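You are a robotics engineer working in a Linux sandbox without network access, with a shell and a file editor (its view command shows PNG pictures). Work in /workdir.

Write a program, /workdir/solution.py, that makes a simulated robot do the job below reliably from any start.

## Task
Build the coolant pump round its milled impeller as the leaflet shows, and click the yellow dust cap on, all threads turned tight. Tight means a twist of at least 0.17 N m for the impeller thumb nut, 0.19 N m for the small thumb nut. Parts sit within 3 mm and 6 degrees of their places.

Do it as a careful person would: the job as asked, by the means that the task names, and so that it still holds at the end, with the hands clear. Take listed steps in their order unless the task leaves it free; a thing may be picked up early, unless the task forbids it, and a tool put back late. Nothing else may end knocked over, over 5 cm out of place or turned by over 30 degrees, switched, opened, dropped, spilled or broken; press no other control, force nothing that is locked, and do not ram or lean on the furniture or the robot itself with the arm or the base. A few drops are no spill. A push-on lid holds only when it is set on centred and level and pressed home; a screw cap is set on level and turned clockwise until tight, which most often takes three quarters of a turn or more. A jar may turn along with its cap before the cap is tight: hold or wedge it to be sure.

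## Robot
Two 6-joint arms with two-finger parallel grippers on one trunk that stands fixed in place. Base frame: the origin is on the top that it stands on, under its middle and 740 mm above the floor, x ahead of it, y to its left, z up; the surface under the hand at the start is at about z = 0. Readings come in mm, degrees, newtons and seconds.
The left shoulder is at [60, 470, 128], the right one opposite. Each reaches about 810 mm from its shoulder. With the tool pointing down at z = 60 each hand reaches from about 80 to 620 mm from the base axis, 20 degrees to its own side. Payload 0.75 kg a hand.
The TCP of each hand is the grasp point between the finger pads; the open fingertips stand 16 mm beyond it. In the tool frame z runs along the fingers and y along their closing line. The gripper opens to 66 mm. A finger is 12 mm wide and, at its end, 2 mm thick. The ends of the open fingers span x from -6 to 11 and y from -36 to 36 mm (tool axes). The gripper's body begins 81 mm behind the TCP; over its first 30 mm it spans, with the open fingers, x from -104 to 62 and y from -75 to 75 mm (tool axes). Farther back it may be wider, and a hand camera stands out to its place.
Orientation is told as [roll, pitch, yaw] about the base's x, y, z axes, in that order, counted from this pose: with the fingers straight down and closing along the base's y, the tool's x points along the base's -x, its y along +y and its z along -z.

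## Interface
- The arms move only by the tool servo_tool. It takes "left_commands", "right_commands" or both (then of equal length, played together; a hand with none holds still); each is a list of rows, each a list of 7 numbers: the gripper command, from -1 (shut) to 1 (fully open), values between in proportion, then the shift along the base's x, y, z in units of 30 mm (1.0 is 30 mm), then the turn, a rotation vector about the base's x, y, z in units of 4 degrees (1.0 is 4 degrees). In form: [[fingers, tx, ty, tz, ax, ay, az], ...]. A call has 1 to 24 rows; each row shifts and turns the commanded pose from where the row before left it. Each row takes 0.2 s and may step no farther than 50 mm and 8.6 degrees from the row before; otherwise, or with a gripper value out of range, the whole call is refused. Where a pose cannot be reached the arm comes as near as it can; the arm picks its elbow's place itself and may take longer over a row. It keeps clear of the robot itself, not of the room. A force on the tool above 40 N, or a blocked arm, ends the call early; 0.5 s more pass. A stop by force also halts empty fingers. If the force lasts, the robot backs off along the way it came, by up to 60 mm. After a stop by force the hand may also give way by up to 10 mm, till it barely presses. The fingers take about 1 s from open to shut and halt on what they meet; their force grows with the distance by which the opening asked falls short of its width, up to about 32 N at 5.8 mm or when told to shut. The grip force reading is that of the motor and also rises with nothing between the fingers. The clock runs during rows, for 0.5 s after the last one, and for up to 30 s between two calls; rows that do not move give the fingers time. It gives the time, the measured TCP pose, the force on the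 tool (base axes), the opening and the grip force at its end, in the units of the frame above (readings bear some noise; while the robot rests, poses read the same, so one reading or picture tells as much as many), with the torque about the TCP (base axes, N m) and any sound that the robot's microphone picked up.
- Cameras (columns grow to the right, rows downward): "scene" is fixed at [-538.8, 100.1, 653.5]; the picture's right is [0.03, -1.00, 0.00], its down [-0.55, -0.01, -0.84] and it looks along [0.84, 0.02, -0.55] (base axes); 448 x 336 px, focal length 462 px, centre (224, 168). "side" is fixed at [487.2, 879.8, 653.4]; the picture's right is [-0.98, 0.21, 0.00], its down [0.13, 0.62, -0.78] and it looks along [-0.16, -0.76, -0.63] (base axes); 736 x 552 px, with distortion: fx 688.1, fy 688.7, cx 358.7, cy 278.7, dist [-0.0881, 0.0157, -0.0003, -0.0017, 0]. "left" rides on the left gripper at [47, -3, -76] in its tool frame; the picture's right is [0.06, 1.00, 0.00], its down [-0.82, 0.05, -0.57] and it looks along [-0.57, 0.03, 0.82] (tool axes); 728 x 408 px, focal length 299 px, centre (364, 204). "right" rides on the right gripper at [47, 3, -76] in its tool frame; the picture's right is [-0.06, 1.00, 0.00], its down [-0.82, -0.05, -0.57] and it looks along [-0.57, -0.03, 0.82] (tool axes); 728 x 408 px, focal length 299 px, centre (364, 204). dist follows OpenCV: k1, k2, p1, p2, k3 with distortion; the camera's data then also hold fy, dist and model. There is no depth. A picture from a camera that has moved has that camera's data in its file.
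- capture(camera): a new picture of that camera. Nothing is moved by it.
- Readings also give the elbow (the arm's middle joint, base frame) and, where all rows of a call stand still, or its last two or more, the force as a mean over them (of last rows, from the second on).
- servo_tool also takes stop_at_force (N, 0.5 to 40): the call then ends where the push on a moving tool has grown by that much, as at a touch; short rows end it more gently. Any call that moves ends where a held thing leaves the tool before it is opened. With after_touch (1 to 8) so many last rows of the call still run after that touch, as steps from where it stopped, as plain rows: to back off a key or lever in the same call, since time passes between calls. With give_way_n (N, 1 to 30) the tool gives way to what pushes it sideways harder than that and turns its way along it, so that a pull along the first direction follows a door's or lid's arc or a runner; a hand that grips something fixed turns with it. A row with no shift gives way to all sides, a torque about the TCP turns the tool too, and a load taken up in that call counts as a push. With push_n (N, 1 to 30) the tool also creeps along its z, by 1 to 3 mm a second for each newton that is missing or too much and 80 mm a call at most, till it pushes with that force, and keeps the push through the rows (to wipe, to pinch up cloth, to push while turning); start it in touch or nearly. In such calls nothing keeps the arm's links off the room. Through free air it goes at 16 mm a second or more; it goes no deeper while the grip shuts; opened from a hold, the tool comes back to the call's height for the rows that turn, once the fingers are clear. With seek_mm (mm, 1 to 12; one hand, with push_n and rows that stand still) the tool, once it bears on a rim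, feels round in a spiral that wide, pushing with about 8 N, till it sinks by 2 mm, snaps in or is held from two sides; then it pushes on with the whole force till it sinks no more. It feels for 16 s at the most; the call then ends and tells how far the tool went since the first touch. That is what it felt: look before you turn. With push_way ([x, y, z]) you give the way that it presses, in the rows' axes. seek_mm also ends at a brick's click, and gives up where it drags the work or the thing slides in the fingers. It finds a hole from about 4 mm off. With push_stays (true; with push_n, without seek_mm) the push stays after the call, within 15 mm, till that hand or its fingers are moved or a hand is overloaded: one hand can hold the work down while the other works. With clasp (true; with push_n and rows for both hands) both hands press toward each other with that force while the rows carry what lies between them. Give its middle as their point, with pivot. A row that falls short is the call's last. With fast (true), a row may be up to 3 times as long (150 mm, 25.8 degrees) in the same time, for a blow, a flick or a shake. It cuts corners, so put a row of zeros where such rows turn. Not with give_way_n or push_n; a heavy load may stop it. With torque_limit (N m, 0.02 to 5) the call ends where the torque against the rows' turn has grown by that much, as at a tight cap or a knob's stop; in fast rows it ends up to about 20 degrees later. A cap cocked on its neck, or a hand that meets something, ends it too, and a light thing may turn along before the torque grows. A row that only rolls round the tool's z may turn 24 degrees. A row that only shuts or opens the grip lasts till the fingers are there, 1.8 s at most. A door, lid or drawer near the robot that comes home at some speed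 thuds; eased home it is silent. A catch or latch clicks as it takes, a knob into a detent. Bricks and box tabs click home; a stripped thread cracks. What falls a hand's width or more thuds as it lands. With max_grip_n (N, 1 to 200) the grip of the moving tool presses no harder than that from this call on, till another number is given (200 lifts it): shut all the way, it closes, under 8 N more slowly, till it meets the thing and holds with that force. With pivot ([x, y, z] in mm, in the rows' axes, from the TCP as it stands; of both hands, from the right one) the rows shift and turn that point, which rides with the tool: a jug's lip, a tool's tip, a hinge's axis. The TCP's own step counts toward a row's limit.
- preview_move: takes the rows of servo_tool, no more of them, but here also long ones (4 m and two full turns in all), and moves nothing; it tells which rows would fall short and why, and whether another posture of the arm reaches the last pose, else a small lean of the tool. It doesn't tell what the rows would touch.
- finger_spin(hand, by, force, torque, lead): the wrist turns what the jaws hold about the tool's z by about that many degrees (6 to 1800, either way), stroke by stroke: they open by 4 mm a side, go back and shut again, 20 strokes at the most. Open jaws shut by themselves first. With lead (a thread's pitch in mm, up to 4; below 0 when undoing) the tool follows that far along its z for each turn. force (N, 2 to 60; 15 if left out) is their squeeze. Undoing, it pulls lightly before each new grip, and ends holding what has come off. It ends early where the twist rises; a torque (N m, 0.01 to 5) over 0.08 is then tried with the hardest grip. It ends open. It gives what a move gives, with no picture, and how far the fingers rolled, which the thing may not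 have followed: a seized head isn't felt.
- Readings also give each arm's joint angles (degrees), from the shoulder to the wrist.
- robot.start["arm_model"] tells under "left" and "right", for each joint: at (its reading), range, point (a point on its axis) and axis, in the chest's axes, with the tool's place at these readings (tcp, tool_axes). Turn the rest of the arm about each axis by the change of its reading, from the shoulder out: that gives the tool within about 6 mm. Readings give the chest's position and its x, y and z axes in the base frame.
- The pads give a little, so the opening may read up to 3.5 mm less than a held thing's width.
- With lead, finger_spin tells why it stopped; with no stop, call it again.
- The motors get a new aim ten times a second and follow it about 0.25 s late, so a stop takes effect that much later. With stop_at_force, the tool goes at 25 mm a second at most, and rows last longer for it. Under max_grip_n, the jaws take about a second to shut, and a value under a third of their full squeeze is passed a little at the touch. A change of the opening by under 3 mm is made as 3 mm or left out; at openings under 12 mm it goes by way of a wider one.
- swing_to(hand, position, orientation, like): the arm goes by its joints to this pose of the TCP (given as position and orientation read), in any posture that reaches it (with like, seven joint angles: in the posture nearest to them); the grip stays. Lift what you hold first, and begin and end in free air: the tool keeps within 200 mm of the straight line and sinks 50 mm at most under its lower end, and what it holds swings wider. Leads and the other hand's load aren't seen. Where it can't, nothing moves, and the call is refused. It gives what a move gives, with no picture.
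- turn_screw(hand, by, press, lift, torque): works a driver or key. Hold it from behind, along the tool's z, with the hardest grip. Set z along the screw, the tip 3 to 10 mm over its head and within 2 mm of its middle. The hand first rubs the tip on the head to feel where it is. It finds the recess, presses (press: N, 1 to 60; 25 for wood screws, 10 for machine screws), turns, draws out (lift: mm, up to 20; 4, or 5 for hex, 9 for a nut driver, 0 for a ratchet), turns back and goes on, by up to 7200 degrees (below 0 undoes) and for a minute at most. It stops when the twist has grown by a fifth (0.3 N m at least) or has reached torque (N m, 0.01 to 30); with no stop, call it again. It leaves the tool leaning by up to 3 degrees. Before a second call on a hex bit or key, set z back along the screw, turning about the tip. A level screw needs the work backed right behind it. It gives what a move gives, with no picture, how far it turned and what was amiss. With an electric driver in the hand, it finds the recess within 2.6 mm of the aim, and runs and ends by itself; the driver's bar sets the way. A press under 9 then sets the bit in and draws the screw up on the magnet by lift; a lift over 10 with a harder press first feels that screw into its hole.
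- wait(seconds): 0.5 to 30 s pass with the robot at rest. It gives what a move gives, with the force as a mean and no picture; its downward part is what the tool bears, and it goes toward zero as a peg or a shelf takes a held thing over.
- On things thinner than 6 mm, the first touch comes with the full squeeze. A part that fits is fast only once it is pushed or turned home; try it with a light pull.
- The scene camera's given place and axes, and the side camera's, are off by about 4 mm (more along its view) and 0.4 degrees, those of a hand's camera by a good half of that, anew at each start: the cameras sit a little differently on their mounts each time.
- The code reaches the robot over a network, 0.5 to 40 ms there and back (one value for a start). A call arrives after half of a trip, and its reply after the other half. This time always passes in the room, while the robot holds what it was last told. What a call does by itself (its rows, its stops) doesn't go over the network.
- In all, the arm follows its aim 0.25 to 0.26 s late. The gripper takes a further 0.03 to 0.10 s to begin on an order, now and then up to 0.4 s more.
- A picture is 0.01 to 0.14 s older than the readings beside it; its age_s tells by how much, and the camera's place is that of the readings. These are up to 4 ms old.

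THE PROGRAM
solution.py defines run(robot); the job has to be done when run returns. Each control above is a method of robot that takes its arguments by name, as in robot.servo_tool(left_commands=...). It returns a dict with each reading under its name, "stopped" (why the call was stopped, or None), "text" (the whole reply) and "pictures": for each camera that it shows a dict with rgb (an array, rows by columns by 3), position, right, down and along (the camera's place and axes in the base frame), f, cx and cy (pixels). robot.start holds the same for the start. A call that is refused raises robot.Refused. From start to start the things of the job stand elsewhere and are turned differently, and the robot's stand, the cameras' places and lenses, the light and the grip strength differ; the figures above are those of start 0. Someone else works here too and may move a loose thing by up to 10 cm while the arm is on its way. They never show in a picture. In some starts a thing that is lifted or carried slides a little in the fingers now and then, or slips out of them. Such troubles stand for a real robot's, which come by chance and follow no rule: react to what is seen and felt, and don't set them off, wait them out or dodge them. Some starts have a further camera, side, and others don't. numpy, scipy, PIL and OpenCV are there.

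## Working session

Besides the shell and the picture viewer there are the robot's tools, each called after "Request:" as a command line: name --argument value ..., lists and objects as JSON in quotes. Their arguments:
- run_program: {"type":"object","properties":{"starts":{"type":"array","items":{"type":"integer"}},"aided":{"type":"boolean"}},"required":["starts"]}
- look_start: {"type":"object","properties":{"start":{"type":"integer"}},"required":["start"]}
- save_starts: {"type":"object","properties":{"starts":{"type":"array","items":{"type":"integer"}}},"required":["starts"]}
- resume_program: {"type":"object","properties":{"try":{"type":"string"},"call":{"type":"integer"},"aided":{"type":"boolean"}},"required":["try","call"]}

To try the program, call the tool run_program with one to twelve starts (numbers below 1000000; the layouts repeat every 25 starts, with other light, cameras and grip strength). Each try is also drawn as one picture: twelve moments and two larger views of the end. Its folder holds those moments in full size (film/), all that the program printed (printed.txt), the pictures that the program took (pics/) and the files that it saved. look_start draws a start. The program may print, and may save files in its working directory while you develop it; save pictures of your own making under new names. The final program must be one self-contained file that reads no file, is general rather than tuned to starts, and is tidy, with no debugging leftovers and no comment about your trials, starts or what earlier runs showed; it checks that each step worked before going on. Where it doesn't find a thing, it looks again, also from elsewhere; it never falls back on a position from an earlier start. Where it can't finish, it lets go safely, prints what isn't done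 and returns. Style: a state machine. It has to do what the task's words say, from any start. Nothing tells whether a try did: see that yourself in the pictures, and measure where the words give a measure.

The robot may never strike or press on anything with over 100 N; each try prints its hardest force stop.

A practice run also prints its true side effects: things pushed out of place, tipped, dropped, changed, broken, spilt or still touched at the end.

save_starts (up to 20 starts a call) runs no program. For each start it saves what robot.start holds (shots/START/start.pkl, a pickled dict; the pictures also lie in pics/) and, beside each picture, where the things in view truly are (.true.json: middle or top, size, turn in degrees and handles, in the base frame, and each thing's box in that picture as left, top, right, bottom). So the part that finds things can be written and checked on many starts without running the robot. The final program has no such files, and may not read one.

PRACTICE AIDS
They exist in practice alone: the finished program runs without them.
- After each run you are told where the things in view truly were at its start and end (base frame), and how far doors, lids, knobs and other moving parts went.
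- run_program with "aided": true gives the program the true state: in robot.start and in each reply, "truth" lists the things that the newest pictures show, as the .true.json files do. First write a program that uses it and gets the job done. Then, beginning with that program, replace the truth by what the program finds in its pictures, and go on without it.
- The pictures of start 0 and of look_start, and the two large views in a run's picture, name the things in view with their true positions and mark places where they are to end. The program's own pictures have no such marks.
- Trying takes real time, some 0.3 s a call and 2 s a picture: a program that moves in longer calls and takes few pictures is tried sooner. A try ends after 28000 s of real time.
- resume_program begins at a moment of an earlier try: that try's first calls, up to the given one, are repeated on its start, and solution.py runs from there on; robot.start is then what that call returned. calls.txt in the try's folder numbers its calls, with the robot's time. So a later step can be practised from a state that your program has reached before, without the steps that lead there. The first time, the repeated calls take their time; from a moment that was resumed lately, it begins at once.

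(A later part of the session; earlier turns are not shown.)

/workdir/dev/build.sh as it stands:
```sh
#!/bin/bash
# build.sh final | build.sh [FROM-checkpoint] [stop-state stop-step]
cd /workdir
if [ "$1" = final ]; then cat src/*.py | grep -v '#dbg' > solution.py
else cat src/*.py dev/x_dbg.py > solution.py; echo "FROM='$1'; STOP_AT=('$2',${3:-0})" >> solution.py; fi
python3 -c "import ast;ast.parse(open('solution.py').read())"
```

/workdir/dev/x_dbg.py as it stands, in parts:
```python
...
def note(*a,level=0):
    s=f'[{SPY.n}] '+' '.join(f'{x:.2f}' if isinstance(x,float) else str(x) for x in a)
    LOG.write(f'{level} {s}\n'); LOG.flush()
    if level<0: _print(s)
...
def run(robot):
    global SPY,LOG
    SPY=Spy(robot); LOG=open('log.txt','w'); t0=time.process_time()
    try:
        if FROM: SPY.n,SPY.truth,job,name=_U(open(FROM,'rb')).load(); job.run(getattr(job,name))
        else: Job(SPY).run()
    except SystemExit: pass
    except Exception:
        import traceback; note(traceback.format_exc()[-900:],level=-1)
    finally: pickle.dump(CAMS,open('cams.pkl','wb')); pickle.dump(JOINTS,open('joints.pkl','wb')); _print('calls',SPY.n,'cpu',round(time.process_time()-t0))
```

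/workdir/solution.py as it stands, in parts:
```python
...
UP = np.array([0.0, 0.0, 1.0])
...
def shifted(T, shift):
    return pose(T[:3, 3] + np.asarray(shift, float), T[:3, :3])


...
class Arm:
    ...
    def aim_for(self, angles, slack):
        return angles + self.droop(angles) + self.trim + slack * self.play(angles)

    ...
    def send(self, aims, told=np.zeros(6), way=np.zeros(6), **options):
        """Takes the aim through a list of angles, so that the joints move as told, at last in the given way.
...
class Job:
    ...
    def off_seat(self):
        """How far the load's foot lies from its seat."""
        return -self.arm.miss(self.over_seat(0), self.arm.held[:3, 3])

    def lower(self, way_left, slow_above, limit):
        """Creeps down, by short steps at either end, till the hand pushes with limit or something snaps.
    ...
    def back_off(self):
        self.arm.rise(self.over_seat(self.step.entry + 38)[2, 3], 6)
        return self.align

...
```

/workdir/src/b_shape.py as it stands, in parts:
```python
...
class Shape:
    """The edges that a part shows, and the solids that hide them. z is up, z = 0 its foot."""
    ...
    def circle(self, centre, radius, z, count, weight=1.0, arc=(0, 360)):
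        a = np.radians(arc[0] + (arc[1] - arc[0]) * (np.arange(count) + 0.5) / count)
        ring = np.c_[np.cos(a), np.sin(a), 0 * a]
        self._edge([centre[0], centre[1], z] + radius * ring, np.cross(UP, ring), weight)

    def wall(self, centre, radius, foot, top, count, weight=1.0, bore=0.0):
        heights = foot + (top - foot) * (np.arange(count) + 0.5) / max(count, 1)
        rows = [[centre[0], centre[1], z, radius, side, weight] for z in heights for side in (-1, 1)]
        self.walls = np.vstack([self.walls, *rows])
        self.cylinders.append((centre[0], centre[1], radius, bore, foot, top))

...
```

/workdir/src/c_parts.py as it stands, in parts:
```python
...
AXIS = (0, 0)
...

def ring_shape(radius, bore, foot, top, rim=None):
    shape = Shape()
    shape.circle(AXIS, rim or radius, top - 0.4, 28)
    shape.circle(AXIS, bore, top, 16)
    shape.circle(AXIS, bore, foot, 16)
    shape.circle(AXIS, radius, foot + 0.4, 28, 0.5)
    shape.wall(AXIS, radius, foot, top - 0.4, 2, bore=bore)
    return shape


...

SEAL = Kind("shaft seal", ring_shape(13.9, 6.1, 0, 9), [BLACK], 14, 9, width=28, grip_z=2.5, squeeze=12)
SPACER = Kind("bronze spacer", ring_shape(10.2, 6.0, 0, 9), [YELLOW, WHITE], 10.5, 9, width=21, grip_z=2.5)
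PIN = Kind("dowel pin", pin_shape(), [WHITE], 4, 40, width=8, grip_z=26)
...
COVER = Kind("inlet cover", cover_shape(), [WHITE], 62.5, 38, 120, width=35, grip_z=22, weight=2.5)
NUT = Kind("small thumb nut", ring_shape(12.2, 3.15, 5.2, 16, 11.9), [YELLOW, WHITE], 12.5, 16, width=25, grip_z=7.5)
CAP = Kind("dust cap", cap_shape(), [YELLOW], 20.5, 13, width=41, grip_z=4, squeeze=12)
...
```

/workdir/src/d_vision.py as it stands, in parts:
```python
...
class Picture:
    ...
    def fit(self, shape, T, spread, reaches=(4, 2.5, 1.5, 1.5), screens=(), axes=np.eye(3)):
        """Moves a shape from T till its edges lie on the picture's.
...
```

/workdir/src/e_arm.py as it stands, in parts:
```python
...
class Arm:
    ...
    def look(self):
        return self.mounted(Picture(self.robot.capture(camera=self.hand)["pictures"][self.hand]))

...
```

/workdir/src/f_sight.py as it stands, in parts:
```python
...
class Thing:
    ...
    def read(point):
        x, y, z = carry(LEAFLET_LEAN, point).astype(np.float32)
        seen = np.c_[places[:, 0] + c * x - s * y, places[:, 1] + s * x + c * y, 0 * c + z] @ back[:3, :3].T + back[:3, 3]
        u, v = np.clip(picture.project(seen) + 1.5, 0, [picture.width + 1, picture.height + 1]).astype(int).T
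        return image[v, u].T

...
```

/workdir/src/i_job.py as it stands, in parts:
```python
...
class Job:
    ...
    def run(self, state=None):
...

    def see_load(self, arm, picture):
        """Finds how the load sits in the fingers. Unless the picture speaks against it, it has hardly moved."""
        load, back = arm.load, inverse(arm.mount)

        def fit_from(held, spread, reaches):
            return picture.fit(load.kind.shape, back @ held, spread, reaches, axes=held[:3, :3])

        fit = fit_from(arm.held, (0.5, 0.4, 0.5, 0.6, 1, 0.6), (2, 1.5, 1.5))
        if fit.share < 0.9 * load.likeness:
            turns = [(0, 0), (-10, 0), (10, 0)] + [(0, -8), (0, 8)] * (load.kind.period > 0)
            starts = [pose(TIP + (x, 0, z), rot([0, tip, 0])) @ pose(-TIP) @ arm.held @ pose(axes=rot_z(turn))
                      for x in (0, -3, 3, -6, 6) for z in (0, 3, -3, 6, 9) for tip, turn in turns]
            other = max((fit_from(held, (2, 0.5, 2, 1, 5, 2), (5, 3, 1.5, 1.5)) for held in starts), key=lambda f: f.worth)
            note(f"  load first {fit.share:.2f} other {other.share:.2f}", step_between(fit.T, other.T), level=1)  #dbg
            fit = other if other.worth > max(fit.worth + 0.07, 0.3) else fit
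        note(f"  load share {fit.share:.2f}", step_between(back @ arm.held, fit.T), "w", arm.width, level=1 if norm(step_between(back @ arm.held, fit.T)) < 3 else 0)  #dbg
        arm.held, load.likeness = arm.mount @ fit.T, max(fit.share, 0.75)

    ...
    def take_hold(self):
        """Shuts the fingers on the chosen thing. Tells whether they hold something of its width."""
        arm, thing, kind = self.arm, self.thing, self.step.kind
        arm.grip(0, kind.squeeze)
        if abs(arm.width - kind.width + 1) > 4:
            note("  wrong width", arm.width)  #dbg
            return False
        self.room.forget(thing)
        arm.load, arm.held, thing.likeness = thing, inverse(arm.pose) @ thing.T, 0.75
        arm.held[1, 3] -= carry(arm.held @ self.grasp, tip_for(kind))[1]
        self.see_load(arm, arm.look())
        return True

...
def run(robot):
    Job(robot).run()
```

View /workdir/tmp/o.png

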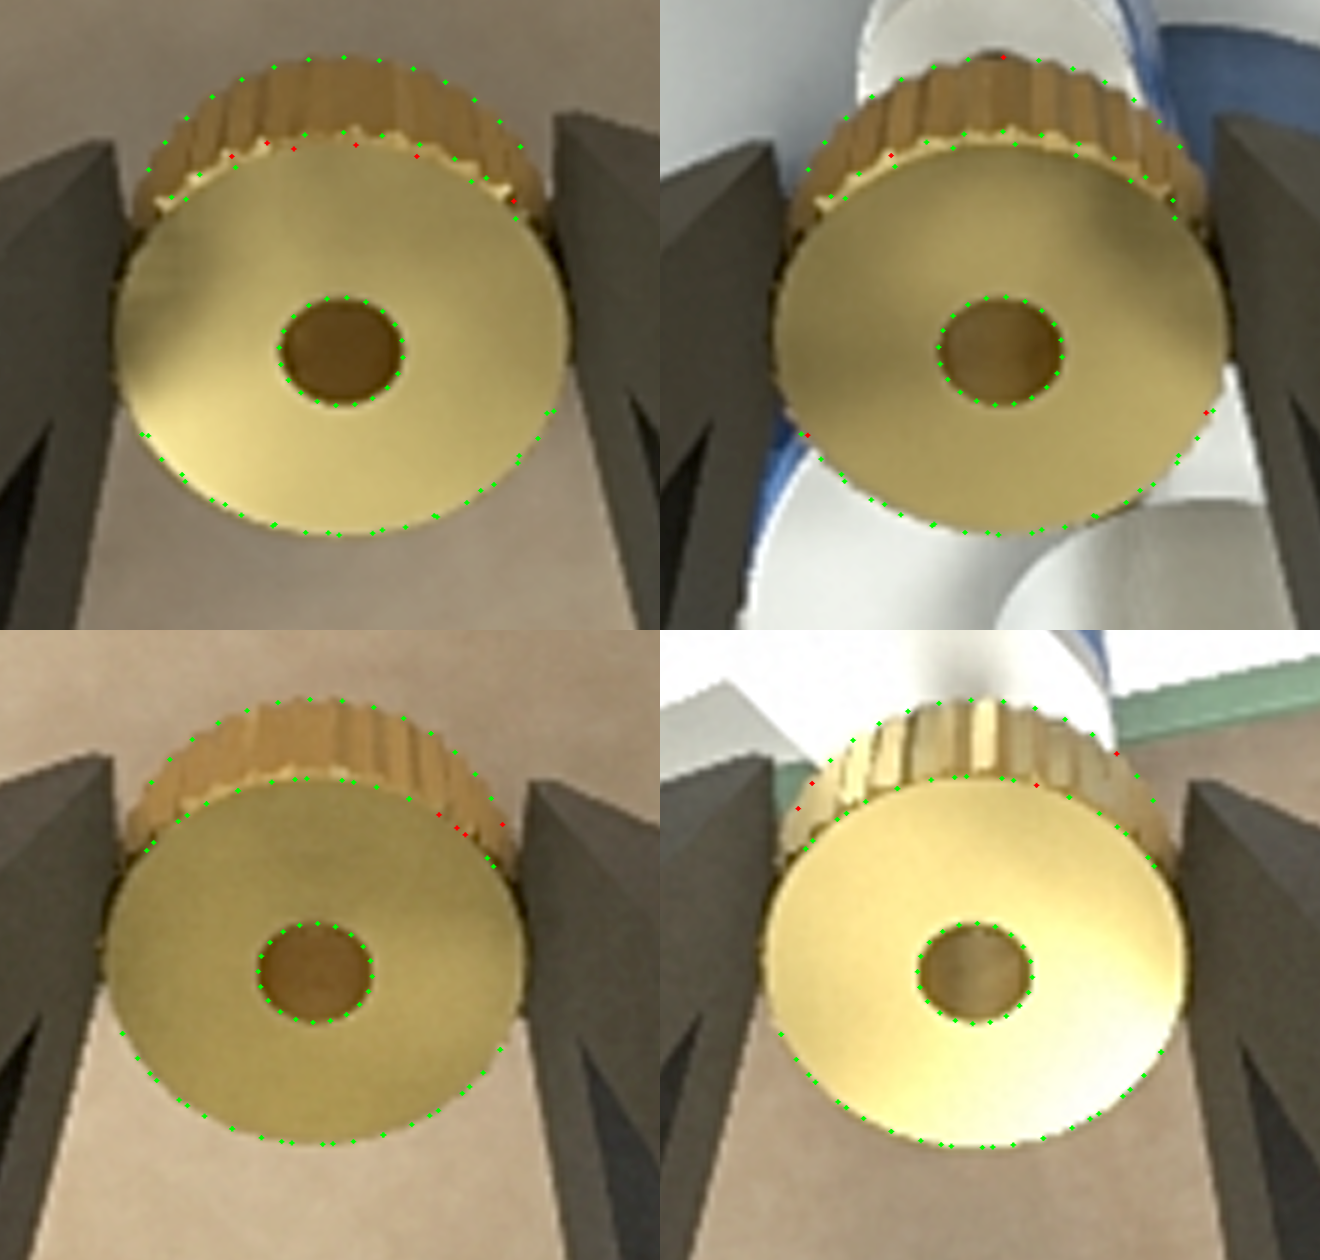

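```bash
cd /workdir; python3 - <<'E'
def sub(f,a,b):
    s=open(f).read(); assert s.count(a)==1,(f,a,s.count(a)); open(f,'w').write(s.replace(a,b))
f='src/c_parts.py'
sub(f,'''def ring_shape(radius, bore, foot, top, rim=None):
    shape = Shape()
    shape.circle(AXIS, rim or radius, top - 0.4, 28)
    shape.circle(AXIS, bore, top, 16)
    shape.circle(AXIS, bore, foot, 16)
    shape.circle(AXIS, radius, foot + 0.4, 28, 0.5)
    shape.wall(AXIS, radius, foot, top - 0.4, 2, bore=bore)
''','''def ring_shape(radius, bore, foot, top, chamfer, rim=None):
    shape = Shape()
    shape.circle(AXIS, rim or radius, top - chamfer, 28)
    shape.circle(AXIS, bore, top, 16)
    shape.circle(AXIS, bore, foot, 16)
    shape.circle(AXIS, radius, foot + chamfer, 28, 0.5)
    shape.wall(AXIS, radius, foot + chamfer, top - chamfer, 2, bore=bore)
''')
sub(f,"ring_shape(13.9, 6.1, 0, 9)","ring_shape(13.9, 6.3, 0, 9, 0.55)")
sub(f,"ring_shape(10.2, 6.0, 0, 9)","ring_shape(10.35, 6.2, 0, 9, 0.65)")
sub(f,"ring_shape(12.2, 3.15, 5.2, 16, 11.9)","ring_shape(12.2, 3.2, 5.0, 16, 0.4, 11.9)")
f='src/i_job.py'
sub(f,"def see_load(self, arm, picture):","def see_load(self, arm, picture, lifted=True):")
sub(f,"if fit.share < 0.9 * load.likeness:","if lifted and fit.share < 0.9 * load.likeness:")
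sub(f,"        self.see_load(arm, arm.look())\n        return True","        self.see_load(arm, arm.look(), lifted=False)\n        return True")
sub('dev/x_dbg.py',"job.run(getattr(job,name))","job.__dict__={**dict(turned=0.,fast=False),**job.__dict__}; job.run(getattr(job,name))")
E
dev/build.sh /workdir/runs/015_start6/ck_237.pkl next_step 6
```

```text
(no output)
```

Request:
resume_program --try "015_start6" --call 237 --aided true

```text
start 6: the program ran to its end; ended at 413 s after 123 calls; force stops 0; side effects: none; picture: runs/016_start6/film.png
truly, at the start (base frame, mm): shaft seal middle [416.0, 177.0, 5.0], turned -171.0 degrees; bronze spacer middle [217.0, 213.0, 5.0], turned 95.0 degrees; milled impeller middle [537.0, 288.0, 16.0], turned -122.0 degrees; dowel pin middle [7.0, -110.0, 24.0], turned -113.0 degrees; dowel pin middle [-13.0, -156.0, 24.0], turned -113.0 degrees; pump casing middle [388.0, 387.0, 20.0], turned 165.0 degrees; inlet cover middle [204.0, -184.0, 19.0], turned -54.0 degrees; impeller thumb nut middle [107.0, 248.0, 11.0], turned -141.0 degrees; dust cap middle [-38.0, -356.0, 7.0], turned -172.0 degrees; small thumb nut middle [42.0, -279.0, 8.0], turned -110.0 degrees; small thumb nut middle [206.0, 144.0, 8.0], turned 19.0 degrees; small thumb nut middle [321.0, 168.0, 8.0], turned -108.0 degrees; leaflet middle [535.0, -145.0, 133.0], turned -128.0 degrees; pump pedestal middle [240.0, 14.0, 51.0], turned -135.0 degrees
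truly, at the end (base frame, mm): shaft seal middle [240.0, 15.0, 44.0], turned 74.0 degrees; bronze spacer middle [241.0, 15.0, 53.0], turned 97.0 degrees; milled impeller middle [240.0, 15.0, 73.0], turned 169.0 degrees; dowel pin middle [290.0, 30.0, 46.0], turned -134.0 degrees; dowel pin middle [203.0, 52.0, 46.0], turned -135.0 degrees; pump casing middle [388.0, 387.0, 20.0], turned 165.0 degrees; inlet cover middle [204.0, -184.0, 19.0], turned -54.0 degrees; impeller thumb nut middle [240.0, 16.0, 99.0], turned -78.0 degrees; dust cap middle [-38.0, -356.0, 7.0], turned -172.0 degrees; small thumb nut middle [42.0, -279.0, 8.0], turned -110.0 degrees; small thumb nut middle [206.0, 144.0, 8.0], turned 19.0 degrees; small thumb nut middle [321.0, 168.0, 8.0], turned -108.0 degrees; pump pedestal middle [240.0, 16.0, 51.0], turned -134.0 degrees; dowel holder middle [-3.0, -133.0, 10.0], turned -113.0 degrees; leaflet middle [535.0, -145.0, 133.0], turned -128.0 degrees
calls 360 cpu 4
```

```bash
cd /workdir; W=600 dev/lg 016_start6 2
```

```text
[237] == align impeller t=242
[239]   load first 0.72 other 0.72 [-0.  -0.  -0.  -0.   0.   0.1]
[239]   load share 0.72 [-0.1 -0.1  0.  -0.1  0.1  0. ] w 20.20
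[239]   pedestal True share 0.76 n 80 [ 0.4 -0.  -0.1 -0.  -0.4 -0.2]
[242]   off 14 [-0.8 -1.1 -1.9] [-0.3 -0.  -0.1]
[244]   pedestal True share 0.76 n 88 [ 0.2 -0.1  0.4  0.  -0.2 -0. ]
[244]   off 9 [-0.5 -1.   0.9] [-0.3 -0.  -0.2]
[246]   load share 0.70 [-0.1 -0.  -0.1  0.   0.2  0. ] w 20.20
[246]   pedestal True share 0.78 n 88 [ 0.1  0.2  0.   0.1 -0.2  0. ]
[246]   off 5 [-0.5  0.3  1.4] [-0.3 -0.  -0.2]
[248]   pedestal True share 0.75 n 86 [-0.1  0.   0.2  0.  -0.1  0. ]
[248]   off 2 [0.9 0.4 2.6] [-0.6 -0.2 -0.3]
[248] == insert impeller t=0
[249]   lower 3 [ 0.6 -0.3 42.5] [6.6, -14.9, 3.5]
[250]   lower 3 [-1.  -0.2 38.4] [6.7, -16.0, 3.6]
[251]   lower 3 [-0.7 -0.2 36. ] [6.4, -15.1, 3.4]
[252]   lower 6.00 [-1.  -0.  30.9] [4.7, -12.9, 3.8]
[253]   lower 6.00 [-0.6 -0.3 26.6] [5.6, -12.1, 3.8]
[254]   lower 6.00 [-0.5 -0.2 22.5] [4.2, -10.7, 3.6]
[255]   lower 6.00 [-1. -0. 20.] [4.7, -12.4, 10.6]
[256]   lower 6.00 [-0.8 -0.1 19.8] [3.7, -8.9, 15.2]
[257]   sought [-0.1  0.4 15.7] [-7.1, 13.3, 5.0] time: 277.4
left_position: [235.8, 8.4, 114.1]
left_orientation: [-0.1, -5.1, -95.5]
left_ft_force: [-7.1, 13.3, 5.0]
left_mean force: [-0.69, 0.61, 12.91]
left_wrist_torque: [-0.24, -0.2, -0.1]
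left_width: 18.1
left_grasp_force: 33.1
left_joint angles: [68.1, 25.8, 0.0, 75.5, 2.6, 74.2, -28.0]
left_elbow: [129.0, 299.3, 371.9]
right_position: [204.5, -330.9, 247.3]
right_orientation: [-0.4, 1.0, 
[258]   lower 6.00 [-0.4  0.  15.4] [-3.6, 4.9, 16.1]
[258] == back_off impeller t=279
[261] == align impeller t=284
[264]   load first 0.14 other 0.58 [ 2.8 -2.6  1.2 -2.8 -2.9  8.2]
[264]   load share 0.58 [ 3.  -2.6  1.3 -2.6 -3.1  8.2] w 18.10
[264]   pedestal True share 0.72 n 92 [-0.7 -0.8  0.  -0.1 -0.3  0.6]
[267]   off 14 [-0.3 -0.2 -0.8] [ 0.2  0.2 -0.4]
[269]   pedestal True share 0.79 n 84 [-0.2 -0.8 -0.1  0.  -0.2  0.2]
[269]   off 9 [ 0.8 -0.3  1.6] [ 0.1  0.1 -0.5]
[271]   load first 0.62 other 0.70 [ 0.   0.1 -0.1  0.2  0.   6.9]
[271]   load share 0.62 [-0.   0.1  0.1  0.2 -0.1  0.1] w 18.10
[271]   pedestal True share 0.78 n 82 [-0.   0.1 -0.1 -0.  -0.1  0. ]
[271]   off 5 [-0.2 -0.4 -1.7] [ 0.3 -0.  -0.5]
[273]   pedestal True share 0.80 n 82 [ 0.1 -0.2 -0.2 -0.1 -0.3  0.1]
[273]   off 2 [-0.2 -0.4  0.9] [ 0.3  0.  -0.5]
[273] == insert impeller t=0
[274]   lower 3 [-0.3 -0.3 39.8] [2.0, -6.6, 4.8]
[275]   lower 3 [ 0.5 -0.3 38.4] [1.9, -5.2, 5.6]
[276]   lower 3 [ 0.3  0.1 34.8] [1.1, -4.8, 5.8]
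[277]   lower 6.00 [ 0.5  0.  29.2] [1.7, -3.7, 5.7]
[278]   lower 6.00 [-0.   0.2 23.5] [0.6, -4.0, 5.5]
[279]   lower 6.00 [-0.3  0.1 17.6] [1.3, -5.5, 5.6]
[280]   lower 6.00 [ 0.   0.2 12.7] [1.1, -3.6, 5.5]
[281]   lower 6.00 [-0.3  0.1  6. ] [1.9, -5.0, 5.8]
[282]   lower 3.00 [-0.2  0.1  3.7] [0.9, -5.1, 5.9]
[283]   lower 3.00 [-0.1  0.   0.1] [1.1, -3.2, 6.3]
[284]   lower 3.00 [ 0.1  0.3 -0.9] [2.5, -8.0, 14.4]
[284] == release impeller t=303
[287] == check impeller t=306
[288]   pedestal True share 0.58 n 149 [ 0.   0.   0.4 -0.1  0.  -0. ]
[288]  CHECK impeller share 0.71 n 65 [-0.3  0.1  0.3  0.1  0.3  2.3] seat 0.71 others 0.69
[288]    truth milled impeller [ 0.  0. 73.] [58.0, 89.0] tilt 0 ped [240.0, 15.0] -134.00
[288] == next_step impeller thumb nut t=0
[288] == find impeller thumb nut t=0
[288] == approach impeller thumb nut t=0
[288]  plan left lean 0 direct True cost 3 [-78.1  -8.1 143.5  -2.6  43.3   0.4] [105.8 248.8  -0.8]
[290]   sees small-nut 205,147 0.77/1.2, impeller-nut 105,249 0.68/1.7
[290]  plan left lean 0 direct True cost -1 [-78.3  -8.2 143.5  -2.5  43.4   0.2] [105.2 249.1  -0.4]
[291] == pick impeller thumb nut t=0
[295]   spot share 0.74 [-0.1 -0.2  0.  -0.1 -0.  -0. ]
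[299]   at grasp [ 0.7  0.2 -0.9  0.3  0.2  0.2]
[301]   load share 0.66 [-0.   0.1 -0.  -0.3 -0.1  0. ] w 20.90
[303]   load share 0.72 [ 0.  -0.   0.  -0.1 -0.   0. ] w 20.90
[303] == align impeller thumb nut t=0
[305]   load share 0.74 [ 0.1 -0.1 -0.  -0.1 -0.1  0. ] w 20.90
[305]   pedestal True share 0.82 n 115 [-0.1 -0.  -0.3 -0.2  0.3  0.2]
[308]   off 14 [0.3 0.2 0.4] [ 0.1  0.1 -0.1]
[310]   pedestal True share 0.81 n 94 [-0.3 -0.8 -0.2 -0.2  0.3  0. ]
[310]   off 9 [-0.4  0.4 -0.4] [ 0.1  0.2 -0.1]
[312]   load share 0.74 [-0.  -0.1 -0.1 -0.   0.1  0. ] w 20.90
[312]   pedestal True share 0.82 n 93 [-0.2 -0.5 -0.2 -0.1  0.3 -0. ]
[312]   off 5 [0.4 0.4 1.4] [-0.1  0.1 -0.1]
[314]   pedestal True share 0.82 n 88 [-0.3 -0.1  0.1 -0.   0.3  0. ]
[314]   off 2 [-0.7  0.5 -0.9] [ 0.   0.1 -0. ]
[314] == insert impeller thumb nut t=0
[315]   lower 3 [0.2 0.3 0.4] [2.8, -4.9, 8.7]
[316]   lower 3 [0.2 0.3 0.3] [3.5, -5.6, 13.6]
[316] == screw impeller thumb nut t=331
[317]   stroke 214 tip [-0.1 -0.9 10.3] j6 149 w 20.7 Tq 0.04 [0.0, 1.4, 5.5] [-1.9  1.1  1.3 -2.4 -1.3  4. ]
[322]   stroke 513 tip [ 0.1 -0.5  6.8] j6 149 w 20.7 Tq 0.04 [0.6, 0.6, 0.0] [-0.5  0.7  0.5 -1.5 -0.1  3.9]
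[327]   stroke 813 tip [ 0.1 -0.2  5.4] j6 149 w 20.7 Tq 0.02 [-1.2, 4.4, 0.2] [ 0.1  0.5  0.4 -2.  -0.2  4.4]
[332]   stroke 1112 tip [0.6 0.9 4.2] j6 149 w 20.6 Tq 0.05 [0.8, -3.1, 5.8] [ 0.9  0.3  0.7 -1.4 -1.8  2.4]
[337]   stroke 1411 tip [0.3 1.3 3.5] j6 149 w 20.4 Tq 0.05 [-2.4, 4.0, -0.3] [ 1.2  0.2  0.8 -0.4 -1.   1.1]
[342]   stroke 1711 tip [0.4 0.3 2.7] j6 150 w 20.4 Tq 0.03 [0.8, -1.2, -0.5] [-0.1  0.2  0.6 -0.1  0.1  1.4]
[347]   stroke 2010 tip [0.5 0.6 2. ] j6 150 w 20.4 Tq 0.05 [-3.4, 8.9, -1.6] [ 0.6  0.1  0.7 -1.2 -0.4  1.5]
[354]   stopped: stopped in row 10 (left hand): the torque grew by the amount asked; the commanded pose is now the measured one
[354]   stroke 2158 tip [-0.5 -0.7  1.9] j6 -2 w 20.4 Tq -0.17 [2.1, -4.1, 2.4] [-0.   1.1  1.5 -0.7 -0.7 -1. ]
[355]   tighten j6 -1.2 Tq 0.251
[356]   tighten j6 1.3 Tq 0.330
[356] == release impeller thumb nut t=409
[359] == check impeller thumb nut t=413
[360]   pedestal True share 0.60 n 150 [-0.4 -0.1 -0.1  0.1 -0.1 -0.2]
[360]  CHECK impeller thumb nut share 0.70 n 39 [ 0.  -0.2 -0.5  0.1 -0.4 -0. ] seat 0.70 others 0.60
[360]    truth impeller thumb nut [ 0.  0. 99.] [89.0, 110.0] tilt 0 ped [240.0, 16.0] -134.00
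[360] == next_step casing t=0
```

```bash
cd /workdir; cat > tmp/exp1.py <<'E'

def experiment(job):
    job.direct=False; state=job.set_down
    while state.__name__!='align': state=state()
    arm,step=job.arm,job.step; seats=list(step.seats)
    for k,off in enumerate([(1.0,0),(0,1.0),(-1.0,0),(0,-1.0),(0.7,0.7),(-0.7,-0.7)]):
        job.tries.clear(); step.seats=[shifted(T,[*off,0]) for T in seats]; state=job.align
        while state.__name__!='insert': state=state()
        limit=min(arm.push,6)+5
        job.lower(lambda:-job.off_seat()+UP*14, 26.7, limit)
        note('OFFSET',off,'at',job.off_seat(),arm.push)
        if job.off_seat()[2]>17:
            t=SPY.last['time']; arm.send([arm.aim],push_n=8,seek_mm=2,push_way=[0,0,-1]); arm.aim,arm.adrift=arm.aim_for(arm.angles,0),True
            note('  sought',job.off_seat(),SPY.last['time']-t,arm.reply['stopped'],[l for l in arm.reply['text'].split('\n') if not l.startswith(('left_','right_','chest'))])
            job.see_load(arm,arm.look()); note('  then',job.off_seat())
        job.back_off()
E
python3 - <<'E'
s=open('/workdir/dev/x_dbg.py').read()
s=s.replace("job.run(getattr(job,name))","(experiment(job) if 'experiment' in globals() else job.run(getattr(job,name)))")
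open('/workdir/dev/x_dbg.py','w').write(s)
E
dev/build.sh /workdir/runs/015_start6/ck_237.pkl; cat tmp/exp1.py >> solution.py
```

```text
(no output)
```

Request:
resume_program --try "015_start6" --call 237 --aided true

```text
start 6: the program ran to its end; ended at 402 s after 179 calls; force stops 0; side effects: pm impeller is still touched; picture: runs/017_start6/film.png
truly, at the start (base frame, mm): shaft seal middle [416.0, 177.0, 5.0], turned -171.0 degrees; bronze spacer middle [217.0, 213.0, 5.0], turned 95.0 degrees; milled impeller middle [537.0, 288.0, 16.0], turned -122.0 degrees; dowel pin middle [7.0, -110.0, 24.0], turned -113.0 degrees; dowel pin middle [-13.0, -156.0, 24.0], turned -113.0 degrees; pump casing middle [388.0, 387.0, 20.0], turned 165.0 degrees; inlet cover middle [204.0, -184.0, 19.0], turned -54.0 degrees; impeller thumb nut middle [107.0, 248.0, 11.0], turned -141.0 degrees; dust cap middle [-38.0, -356.0, 7.0], turned -172.0 degrees; small thumb nut middle [42.0, -279.0, 8.0], turned -110.0 degrees; small thumb nut middle [206.0, 144.0, 8.0], turned 19.0 degrees; small thumb nut middle [321.0, 168.0, 8.0], turned -108.0 degrees; leaflet middle [535.0, -145.0, 133.0], turned -128.0 degrees; pump pedestal middle [240.0, 14.0, 51.0], turned -135.0 degrees
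truly, at the end (base frame, mm): shaft seal middle [241.0, 14.0, 45.0], turned 74.0 degrees; bronze spacer middle [241.0, 14.0, 54.0], turned 97.0 degrees; milled impeller middle [240.0, 16.0, 152.0], turned -135.0 degrees; dowel pin middle [291.0, 28.0, 46.0], turned -135.0 degrees; dowel pin middle [204.0, 51.0, 46.0], turned -135.0 degrees; pump casing middle [388.0, 387.0, 20.0], turned 165.0 degrees; inlet cover middle [204.0, -184.0, 19.0], turned -54.0 degrees; impeller thumb nut middle [107.0, 248.0, 11.0], turned -141.0 degrees; dust cap middle [-38.0, -356.0, 7.0], turned -172.0 degrees; small thumb nut middle [42.0, -279.0, 8.0], turned -110.0 degrees; small thumb nut middle [206.0, 144.0, 8.0], turned 19.0 degrees; small thumb nut middle [321.0, 168.0, 8.0], turned -108.0 degrees; pump pedestal middle [240.0, 14.0, 51.0], turned -135.0 degrees; dowel holder middle [-3.0, -133.0, 10.0], turned -113.0 degrees; leaflet middle [535.0, -145.0, 133.0], turned -128.0 degrees
calls 416 cpu 3
```

```bash
cd /workdir; W=500 dev/lg 017_start6 1
```

```text
[239]   load share 0.87 [-0.1  0.   0.   0.1  0.1  0. ] w 20.20
[246]   lower 3.00 [ 0.  0. -1.] [7.7, -7.0, 14.9]
[246]   set down at [390.6 103.2  -1. ] 14.90
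[249]  plan left lean 0 direct True cost 3 [-47.9  33.9  76.3  -2.4  68.5  15.4] [390.6 103.2  -0. ]
[251]   sees impeller-impeller 391,103 0.85/1.6
[251]  plan left lean 0 direct True cost 1 [-47.8  33.9  76.3  -2.4  68.5  -0.7] [390.6 103.3   0.1]
[256]   spot share 0.79 [-0.1 -0.  -0.3 -0.   0.1  0. ]
[260]   at grasp [ 1.9 -0.2  1.7  0.1 -0.3 -0.2]
[262]   load share 0.91 [-0.1  0.1 -0.1 -0.1  0.   0. ] w 18.20
[264]   load share 0.87 [-0.   0.   0.1 -0.  -0.   0. ] w 18.20
[266]   load share 0.81 [-0.   0.  -0.2  0.2  0.1  0. ] w 18.10
[266]   pedestal True share 0.80 n 69 [ 0.1 -0.2 -0.1 -0.1  0.1 -0.1]
[273]   load share 0.80 [ 0.1 -0.  -0.1  0.1 -0.1  0.1] w 18.10
[275]   off 2 [-1.2  0.5  0.6] [0.3 0.1 0.1]
[278]   load share 0.81 [ 0.   0.  -0.1  0.1 -0.   0.1] w 18.10
[278]   pedestal True share 0.77 n 67 [-0.2 -0.1  0.2 -0.  -0.  -0.1]
[285]   load share 0.81 [ 0.  -0.  -0.   0.  -0.   0.1] w 18.10
[287]   off 2 [-0.4  0.4 -0.8] [ 0.  -0.1 -0.1]
[298] OFFSET (1.0, 0) at [0.5 0.7 7.8] 3.30
[301]   load share 0.81 [-0.   0.1 -0.1  0.2  0.1  0. ] w 18.10
[301]   pedestal True share 0.81 n 72 [-0.1 -0.2 -0.4 -0.   0.1 -0. ]
[308]   load share 0.82 [ 0.1 -0.  -0.  -0.  -0.1  0. ] w 18.10
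[310]   off 2 [-1.2 -0.4 -1.9] [-0.4 -0.1 -0. ]
[321] OFFSET (0, 1.0) at [-0.5  0.8  9.6] 5.80
[324]   load share 0.82 [-0.  -0.  -0.  -0.   0.1  0. ] w 18.10
[324]   pedestal True share 0.81 n 70 [-0.2 -0.  -0.4 -0.1  0.  -0. ]
[331]   load share 0.80 [ 0.   0.   0.1 -0.  -0.1  0. ] w 18.10
[333]   off 2 [-0.1 -0.5  2.4] [-0.2 -0.3  0. ]
[345] OFFSET (-1.0, 0) at [-0.6 -0.3  9.1] 4.90
[348]   load share 0.80 [ 0.  0. -0.  0.  0. -0.] w 18.10
[348]   pedestal True share 0.76 n 66 [ 0.5 -0.2 -0.1 -0.1  0.  -0. ]
[355]   load share 0.82 [-0.  -0.  -0.  -0.1  0.   0. ] w 18.10
[357]   off 2 [-0.9  0.1 -2. ] [-0.2  0.1  0.2]
[368] OFFSET (0, -1.0) at [ 0.6 -0.3  9.1] 5.20
[371]   load share 0.81 [-0.   0.1  0.   0.1  0.1  0. ] w 18.10
[371]   pedestal True share 0.78 n 71 [-0.1 -0.2 -0.1 -0.1  0.  -0. ]
[378]   load share 0.83 [ 0.1 -0.1 -0.  -0.1 -0.1  0. ] w 18.10
[380]   off 2 [ 0.5 -0.   1.9] [-0.7 -0.5  0. ]
[391] OFFSET (0.7, 0.7) at [0.  1.  9.8] 4.70
[394]   load share 0.80 [-0.   0.   0.   0.1 -0.   0. ] w 18.10
[394]   pedestal True share 0.81 n 66 [ 0.1  0.2  0.2  0.1 -0.   0.1]
[401]   load share 0.81 [ 0. -0.  0. -0. -0.  0.] w 18.10
[403]   off 2 [-0.6 -0.  -0.7] [-0.2 -0.3  0. ]
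[415] OFFSET (-0.7, -0.7) at [ 0.2 -0.9  8.9] 5.10
```

```bash
cd /workdir; sed -i 's/max(fit.worth + 0.07, 0.3)/max(fit.worth + 0.05, 0.3)/' src/i_job.py; dev/build.sh; tar czf bak/v2.tgz src dev
```

```text
(no output)
```

Request:
run_program --starts '[0,16,23,2]' --aided true

```text
start 0: the program ran to its end; ended at 820 s after 680 calls; force stops 0; side effects: none; picture: runs/018_start0/film.png
truly, at the start (base frame, mm): shaft seal middle [609.0, 191.0, 5.0], turned 0.0 degrees; bronze spacer middle [145.0, 35.0, 5.0], turned -26.0 degrees; milled impeller middle [306.0, 442.0, 16.0], turned -29.0 degrees; dowel pin middle [172.0, -135.0, 24.0], turned -101.0 degrees; dowel pin middle [162.0, -184.0, 24.0], turned -101.0 degrees; pump casing middle [511.0, 108.0, 20.0], turned -141.0 degrees; inlet cover middle [289.0, -71.0, 19.0], turned -121.0 degrees; impeller thumb nut middle [406.0, 254.0, 11.0], turned -31.0 degrees; dust cap middle [64.0, -91.0, 7.0], turned 64.0 degrees; small thumb nut middle [72.0, 71.0, 8.0], turned 156.0 degrees; small thumb nut middle [150.0, 179.0, 8.0], turned -86.0 degrees; small thumb nut middle [51.0, 225.0, 8.0], turned 68.0 degrees; pump pedestal middle [276.0, 120.0, 51.0], turned -135.0 degrees; leaflet middle [548.0, -122.0, 133.0], turned -135.0 degrees; dowel holder middle [167.0, -160.0, 10.0], turned -101.0 degrees
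truly, at the end (base frame, mm): shaft seal middle [276.0, 120.0, 44.0], turned -75.0 degrees; bronze spacer middle [276.0, 120.0, 53.0], turned -13.0 degrees; milled impeller middle [276.0, 120.0, 73.0], turned -76.0 degrees; dowel pin middle [326.0, 134.0, 46.0], turned -73.0 degrees; dowel pin middle [239.0, 157.0, 46.0], turned -75.0 degrees; pump casing middle [275.0, 119.0, 60.0], turned -135.0 degrees; inlet cover middle [285.0, 112.0, 99.0], turned -134.0 degrees; impeller thumb nut middle [276.0, 120.0, 99.0], turned -14.0 degrees; dust cap middle [276.0, 120.0, 116.0], turned 96.0 degrees; small thumb nut middle [289.0, 171.0, 96.0], turned -60.0 degrees; small thumb nut middle [313.0, 83.0, 96.0], turned -36.0 degrees; small thumb nut middle [225.0, 107.0, 96.0], turned 138.0 degrees; dowel holder middle [166.0, -159.0, 10.0], turned -101.0 degrees; pump pedestal middle [276.0, 120.0, 51.0], turned -135.0 degrees; leaflet middle [548.0, -122.0, 133.0], turned -135.0 degrees
[680] The pump is built.
calls 680 cpu 27

start 16: the program ran to its end; ended at 507 s after 458 calls; force stops 0; side effects: none; picture: runs/018_start16/film.png
truly, at the start (base frame, mm): shaft seal middle [194.0, 32.0, 5.0], turned -166.0 degrees; bronze spacer middle [185.0, 268.0, 5.0], turned 89.0 degrees; milled impeller middle [82.0, 170.0, 16.0], turned 0.0 degrees; dowel pin middle [219.0, -254.0, 24.0], turned -59.0 degrees; dowel pin middle [245.0, -296.0, 24.0], turned -59.0 degrees; pump casing middle [427.0, 337.0, 20.0], turned 101.0 degrees; inlet cover middle [247.0, -102.0, 19.0], turned 75.0 degrees; impeller thumb nut middle [514.0, 439.0, 11.0], turned -42.0 degrees; dust cap middle [381.0, -266.0, 7.0], turned 5.0 degrees; small thumb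 nut middle [125.0, 52.0, 8.0], turned 178.0 degrees; small thumb nut middle [483.0, 166.0, 8.0], turned 108.0 degrees; small thumb nut middle [411.0, -66.0, 8.0], turned 89.0 degrees; pump pedestal middle [310.0, 80.0, 51.0], turned -90.0 degrees; dowel holder middle [232.0, -275.0, 10.0], turned -59.0 degrees; leaflet middle [691.0, 93.0, 133.0], turned -90.0 degrees
truly, at the end (base frame, mm): milled impeller middle [310.0, 80.0, 73.0], turned 29.0 degrees; pump casing middle [310.0, 78.0, 60.0], turned -90.0 degrees; inlet cover middle [324.0, 275.0, 19.0], turned 119.0 degrees; impeller thumb nut middle [310.0, 80.0, 99.0], turned -54.0 degrees; dust cap middle [381.0, -266.0, 7.0], turned 5.0 degrees; small thumb nut middle [125.0, 52.0, 8.0], turned 178.0 degrees; small thumb nut middle [483.0, 166.0, 8.0], turned 108.0 degrees; small thumb nut middle [411.0, -66.0, 8.0], turned 89.0 degrees; dowel holder middle [235.0, -276.0, 10.0], turned -60.0 degrees; pump pedestal middle [310.0, 80.0, 51.0], turned -90.0 degrees
[443] Giving up: lining up the inlet cover has failed 10 times
[458] Not done: inlet cover, small thumb nut, small thumb nut, small thumb nut, dust cap
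calls 458 cpu 36

start 23: the program ran to its end; ended at 409 s after 301 calls; force stops 0; side effects: none; picture: runs/018_start23/film.png
truly, at the start (base frame, mm): shaft seal middle [446.0, 422.0, 5.0], turned -175.0 degrees; bronze spacer middle [320.0, 403.0, 5.0], turned 109.0 degrees; milled impeller middle [158.0, 352.0, 16.0], turned -5.0 degrees; dowel pin middle [225.0, -245.0, 24.0], turned -75.0 degrees; dowel pin middle [239.0, -294.0, 24.0], turned -75.0 degrees; pump casing middle [434.0, 262.0, 20.0], turned -130.0 degrees; inlet cover middle [287.0, -88.0, 19.0], turned 110.0 degrees; impeller thumb nut middle [199.0, 211.0, 11.0], turned 8.0 degrees; dust cap middle [459.0, -45.0, 7.0], turned 6.0 degrees; small thumb nut middle [187.0, -15.0, 8.0], turned -100.0 degrees; small thumb nut middle [291.0, 212.0, 8.0], turned 172.0 degrees; small thumb nut middle [383.0, -246.0, 8.0], turned 2.0 degrees; pump pedestal middle [310.0, 80.0, 51.0], turned -90.0 degrees; dowel holder middle [232.0, -269.0, 10.0], turned -75.0 degrees; leaflet middle [690.0, 71.0, 133.0], turned -90.0 degrees
truly, at the end (base frame, mm): shaft seal middle [310.0, 80.0, 45.0], turned 154.0 degrees; bronze spacer middle [310.0, 80.0, 54.0], turned 64.0 degrees; milled impeller middle [158.0, 352.0, 16.0], turned -5.0 degrees; dowel pin middle [103.0, 16.0, 20.0], turned -45.0 degrees; dowel pin middle [336.0, 125.0, 46.0], turned -62.0 degrees; pump casing middle [434.0, 262.0, 20.0], turned -130.0 degrees; inlet cover middle [287.0, -88.0, 19.0], turned 110.0 degrees; impeller thumb nut middle [199.0, 211.0, 11.0], turned 8.0 degrees; dust cap middle [459.0, -45.0, 7.0], turned 6.0 degrees; small thumb nut middle [187.0, -15.0, 8.0], turned -100.0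 degrees; small thumb nut middle [291.0, 212.0, 8.0], turned 172.0 degrees; small thumb nut middle [383.0, -246.0, 8.0], turned 2.0 degrees; dowel holder middle [232.0, -272.0, 10.0], turned -74.0 degrees; pump pedestal middle [310.0, 80.0, 51.0], turned -90.0 degrees
[298] Giving up: finding the dowel pin has failed 6 times
[301] Not done: dowel pin, impeller, impeller thumb nut, casing, inlet cover, small thumb nut, small thumb nut, small thumb nut, dust cap
calls 301 cpu 53

start 2: the program ran to its end; ended at 911 s after 537 calls; force stops 0; side effects: none; picture: runs/018_start2/film.png
truly, at the start (base frame, mm): shaft seal middle [190.0, 165.0, 5.0], turned -83.0 degrees; bronze spacer middle [348.0, 338.0, 5.0], turned -42.0 degrees; milled impeller middle [281.0, 312.0, 16.0], turned -8.0 degrees; dowel pin middle [12.0, -164.0, 24.0], turned -121.0 degrees; dowel pin middle [-14.0, -207.0, 24.0], turned -121.0 degrees; pump casing middle [493.0, 112.0, 20.0], turned 144.0 degrees; inlet cover middle [145.0, -86.0, 19.0], turned -121.0 degrees; impeller thumb nut middle [266.0, 198.0, 11.0], turned -41.0 degrees; dust cap middle [119.0, -267.0, 7.0], turned 115.0 degrees; small thumb nut middle [136.0, 72.0, 8.0], turned -46.0 degrees; small thumb nut middle [71.0, 60.0, 8.0], turned 123.0 degrees; small thumb nut middle [450.0, -59.0, 8.0], turned 111.0 degrees; pump pedestal middle [276.0, 49.0, 51.0], turned -135.0 degrees; leaflet middle [583.0, -119.0, 133.0], turned -134.0 degrees; dowel holder middle [-1.0, -185.0, 10.0], turned -121.0 degrees
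truly, at the end (base frame, mm): shaft seal middle [276.0, 49.0, 45.0], turned -80.0 degrees; bronze spacer middle [276.0, 49.0, 54.0], turned -86.0 degrees; milled impeller middle [281.0, 312.0, 16.0], turned -8.0 degrees; dowel pin middle [103.0, 19.0, 20.0], turned -137.0 degrees; dowel pin middle [326.0, 63.0, 46.0], turned -155.0 degrees; pump casing middle [493.0, 112.0, 20.0], turned 144.0 degrees; inlet cover middle [145.0, -86.0, 19.0], turned -121.0 degrees; impeller thumb nut middle [266.0, 198.0, 11.0], turned -41.0 degrees; dust cap middle [119.0, -267.0, 7.0], turned 115.0 degrees; small thumb nut middle [136.0, 72.0, 8.0], turned -46.0 degrees; small thumb nut middle [71.0, 60.0, 8.0], turned 123.0 degrees; small thumb nut middle [450.0, -59.0, 8.0], turned 111.0 degrees; dowel holder middle [-2.0, -185.0, 10.0], turned -120.0 degrees; pump pedestal middle [276.0, 49.0, 51.0], turned -135.0 degrees
[534] Giving up: finding the dowel pin has failed 6 times
[537] Not done: dowel pin, impeller, impeller thumb nut, casing, inlet cover, small thumb nut, small thumb nut, small thumb nut, dust cap
calls 537 cpu 102
```

```bash
cd /workdir; ls runs | tail -4
```

```text
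018_start0
018_start16
018_start2
018_start23
```

```bash
cd /workdir; dev/lg 018_start23 0 | head -90 | cut -c1-190
```

```text
[0] == set_up shaft seal t=0
[0] leaflet [592.  78.] -90.00 1.3120949
[0] == find_pedestal shaft seal t=0
[6] == calibrate shaft seal t=0
[13] offsets left [-0.1  0.   0.1  0.7 -1.5  1.6] [316.1  80.9 -90. ]
[21] offsets right [-0.7 -0.  -0.   0.6  0.3 -1.7] [313.9  79.1 -90.3]
[21] == next_step shaft seal t=0
[21] == find shaft seal t=0
[21] == approach shaft seal t=0
[21]  plan left lean 0 direct True cost 4 [ -6.8  17.9 108.2  -0.7  55.3   6.3] [443.9 421.7  -0.2]
[25] == pick shaft seal t=0
[37] == align shaft seal t=0
[48] == insert shaft seal t=0
[63] == release shaft seal t=80
[66] == check shaft seal t=85
[67]  CHECK shaft seal share 0.68 n 34 [-0.3 -0.1 -0.4 -0.2 -0.7 -0. ] seat 0.68 others 0.68
[67]    truth shaft seal [ 0.  0. 45.] [40.0, 49.0] tilt 0 ped [310.0, 80.0] -90.00
[67] == next_step bronze spacer t=0
[67] == find bronze spacer t=0
[67] == search bronze spacer t=0
[70] == find bronze spacer t=0
[70] == approach bronze spacer t=0
[70]  plan left lean 0 direct True cost 4 [-14.   -0.5 135.1  -0.7  46.7  -0.9] [318.3 403.5  -0.7]
[73] == pick bronze spacer t=0
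[85] == align bronze spacer t=0
[96] == insert bronze spacer t=0
[107] == release bronze spacer t=122
[110] == check bronze spacer t=127
[111]  CHECK bronze spacer share 0.79 n 32 [-0.1  0.2 -0.2 -0.1  0.1 -0. ] seat 0.79 others 0.72
[111]    truth bronze spacer [ 0.  0. 54.] [49.0, 58.0] tilt 0 ped [310.0, 80.0] -90.00
[111] == next_step dowel pin t=0
[111] == find dowel pin t=0
[111] == approach dowel pin t=0
[111]  plan right lean -30 direct True cost 26 [ 49.9 -18.2 152.8  18.8  16.5 -26.4] [ 227.1 -245.4    4.5]
[115] == pick dowel pin t=0
[127] == align dowel pin t=0
[134]   pedestal False share 0.29 n 70 [ 0.7 -0.1  0.3  0.  -0.3 -0.2]
[134] == back_off dowel pin t=0
[135] == align dowel pin t=153
[135] == set_down dowel pin t=153
[146]   set down at [107.3  17.9  -0.9] 14.50
[149] == approach dowel pin t=169
[149]  plan left lean 0 direct True cost 1 [-83.8  26.3  88.8  -0.7  66.1   4.4] [107.3  17.9  -0. ]
[152] == find dowel pin t=0
[152] == approach dowel pin t=0
[152]  plan right lean -30 direct True cost 24 [ 44.7 -24.8 157.7   0.7  17.4  -0.6] [ 240.  -294.7    3.8]
[156] == pick dowel pin t=0
[168] == align dowel pin t=0
[179] == insert dowel pin t=0
[189] == release dowel pin t=210
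[192] == check dowel pin t=214
[193]  CHECK dowel pin share 0.78 n 16 [ 0.3 -0.1 -0.1  0.5  0.1 -0. ] seat 0.78 others 0.38
[193]    truth dowel pin [-45.  26.  46.] [26.0, 66.0] tilt 0 ped [310.0, 80.0] -90.00
[193] == next_step dowel pin t=0
[193] == find dowel pin t=0
[193] == search dowel pin t=0
[250] == search dowel pin t=0
[268] == find dowel pin t=0
[268] == approach dowel pin t=0
[268]  plan right lean -16 direct True cost 7 [ 52.1 -12.6 143.2   3.8  33.4 -10.9] [ 225.5 -248.5    3.5]
[270] == find dowel pin t=0
[270] == search dowel pin t=0
[275] == find dowel pin t=0
[275] == approach dowel pin t=0
[275]  plan right lean -16 direct True cost 7 [ 51.8 -13.7 144.6   4.4  31.2 -11.6] [ 226.4 -248.5    4.2]
[277] == find dowel pin t=0
[277] == search dowel pin t=0
[282] == find dowel pin t=0
[282] == approach dowel pin t=0
[282]  plan right lean -16 direct True cost 6 [ 44.3 -18.  148.1   0.3  33.6  -1.1] [ 239.4 -296.3    3.5]
[284] == find dowel pin t=0
[284] == search dowel pin t=0
[289] == find dowel pin t=0
[289] == approach dowel pin t=0
[289]  plan right lean -16 direct True cost 6 [ 44.2 -18.1 148.1   0.3  33.7  -1.2] [ 239.6 -296.7    3.8]
[291] == find dowel pin t=0
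[291] == search dowel pin t=0
[296] == find dowel pin t=0
[296] == approach dowel pin t=0
[296]  plan right lean -16 direct True cost 6 [ 44.4 -18.1 148.2   0.2  33.6  -0.9] [ 239.1 -296.4    3.4]
[298] == find dowel pin t=0
[298] == search dowel pin t=0
[298] Giving up: finding the dowel pin has failed 6 times
[301] Not done: dowel pin, impeller, impeller thumb nut, casing, inlet cover, small thumb nut, small thumb nut, small thumb nut, dust cap
```

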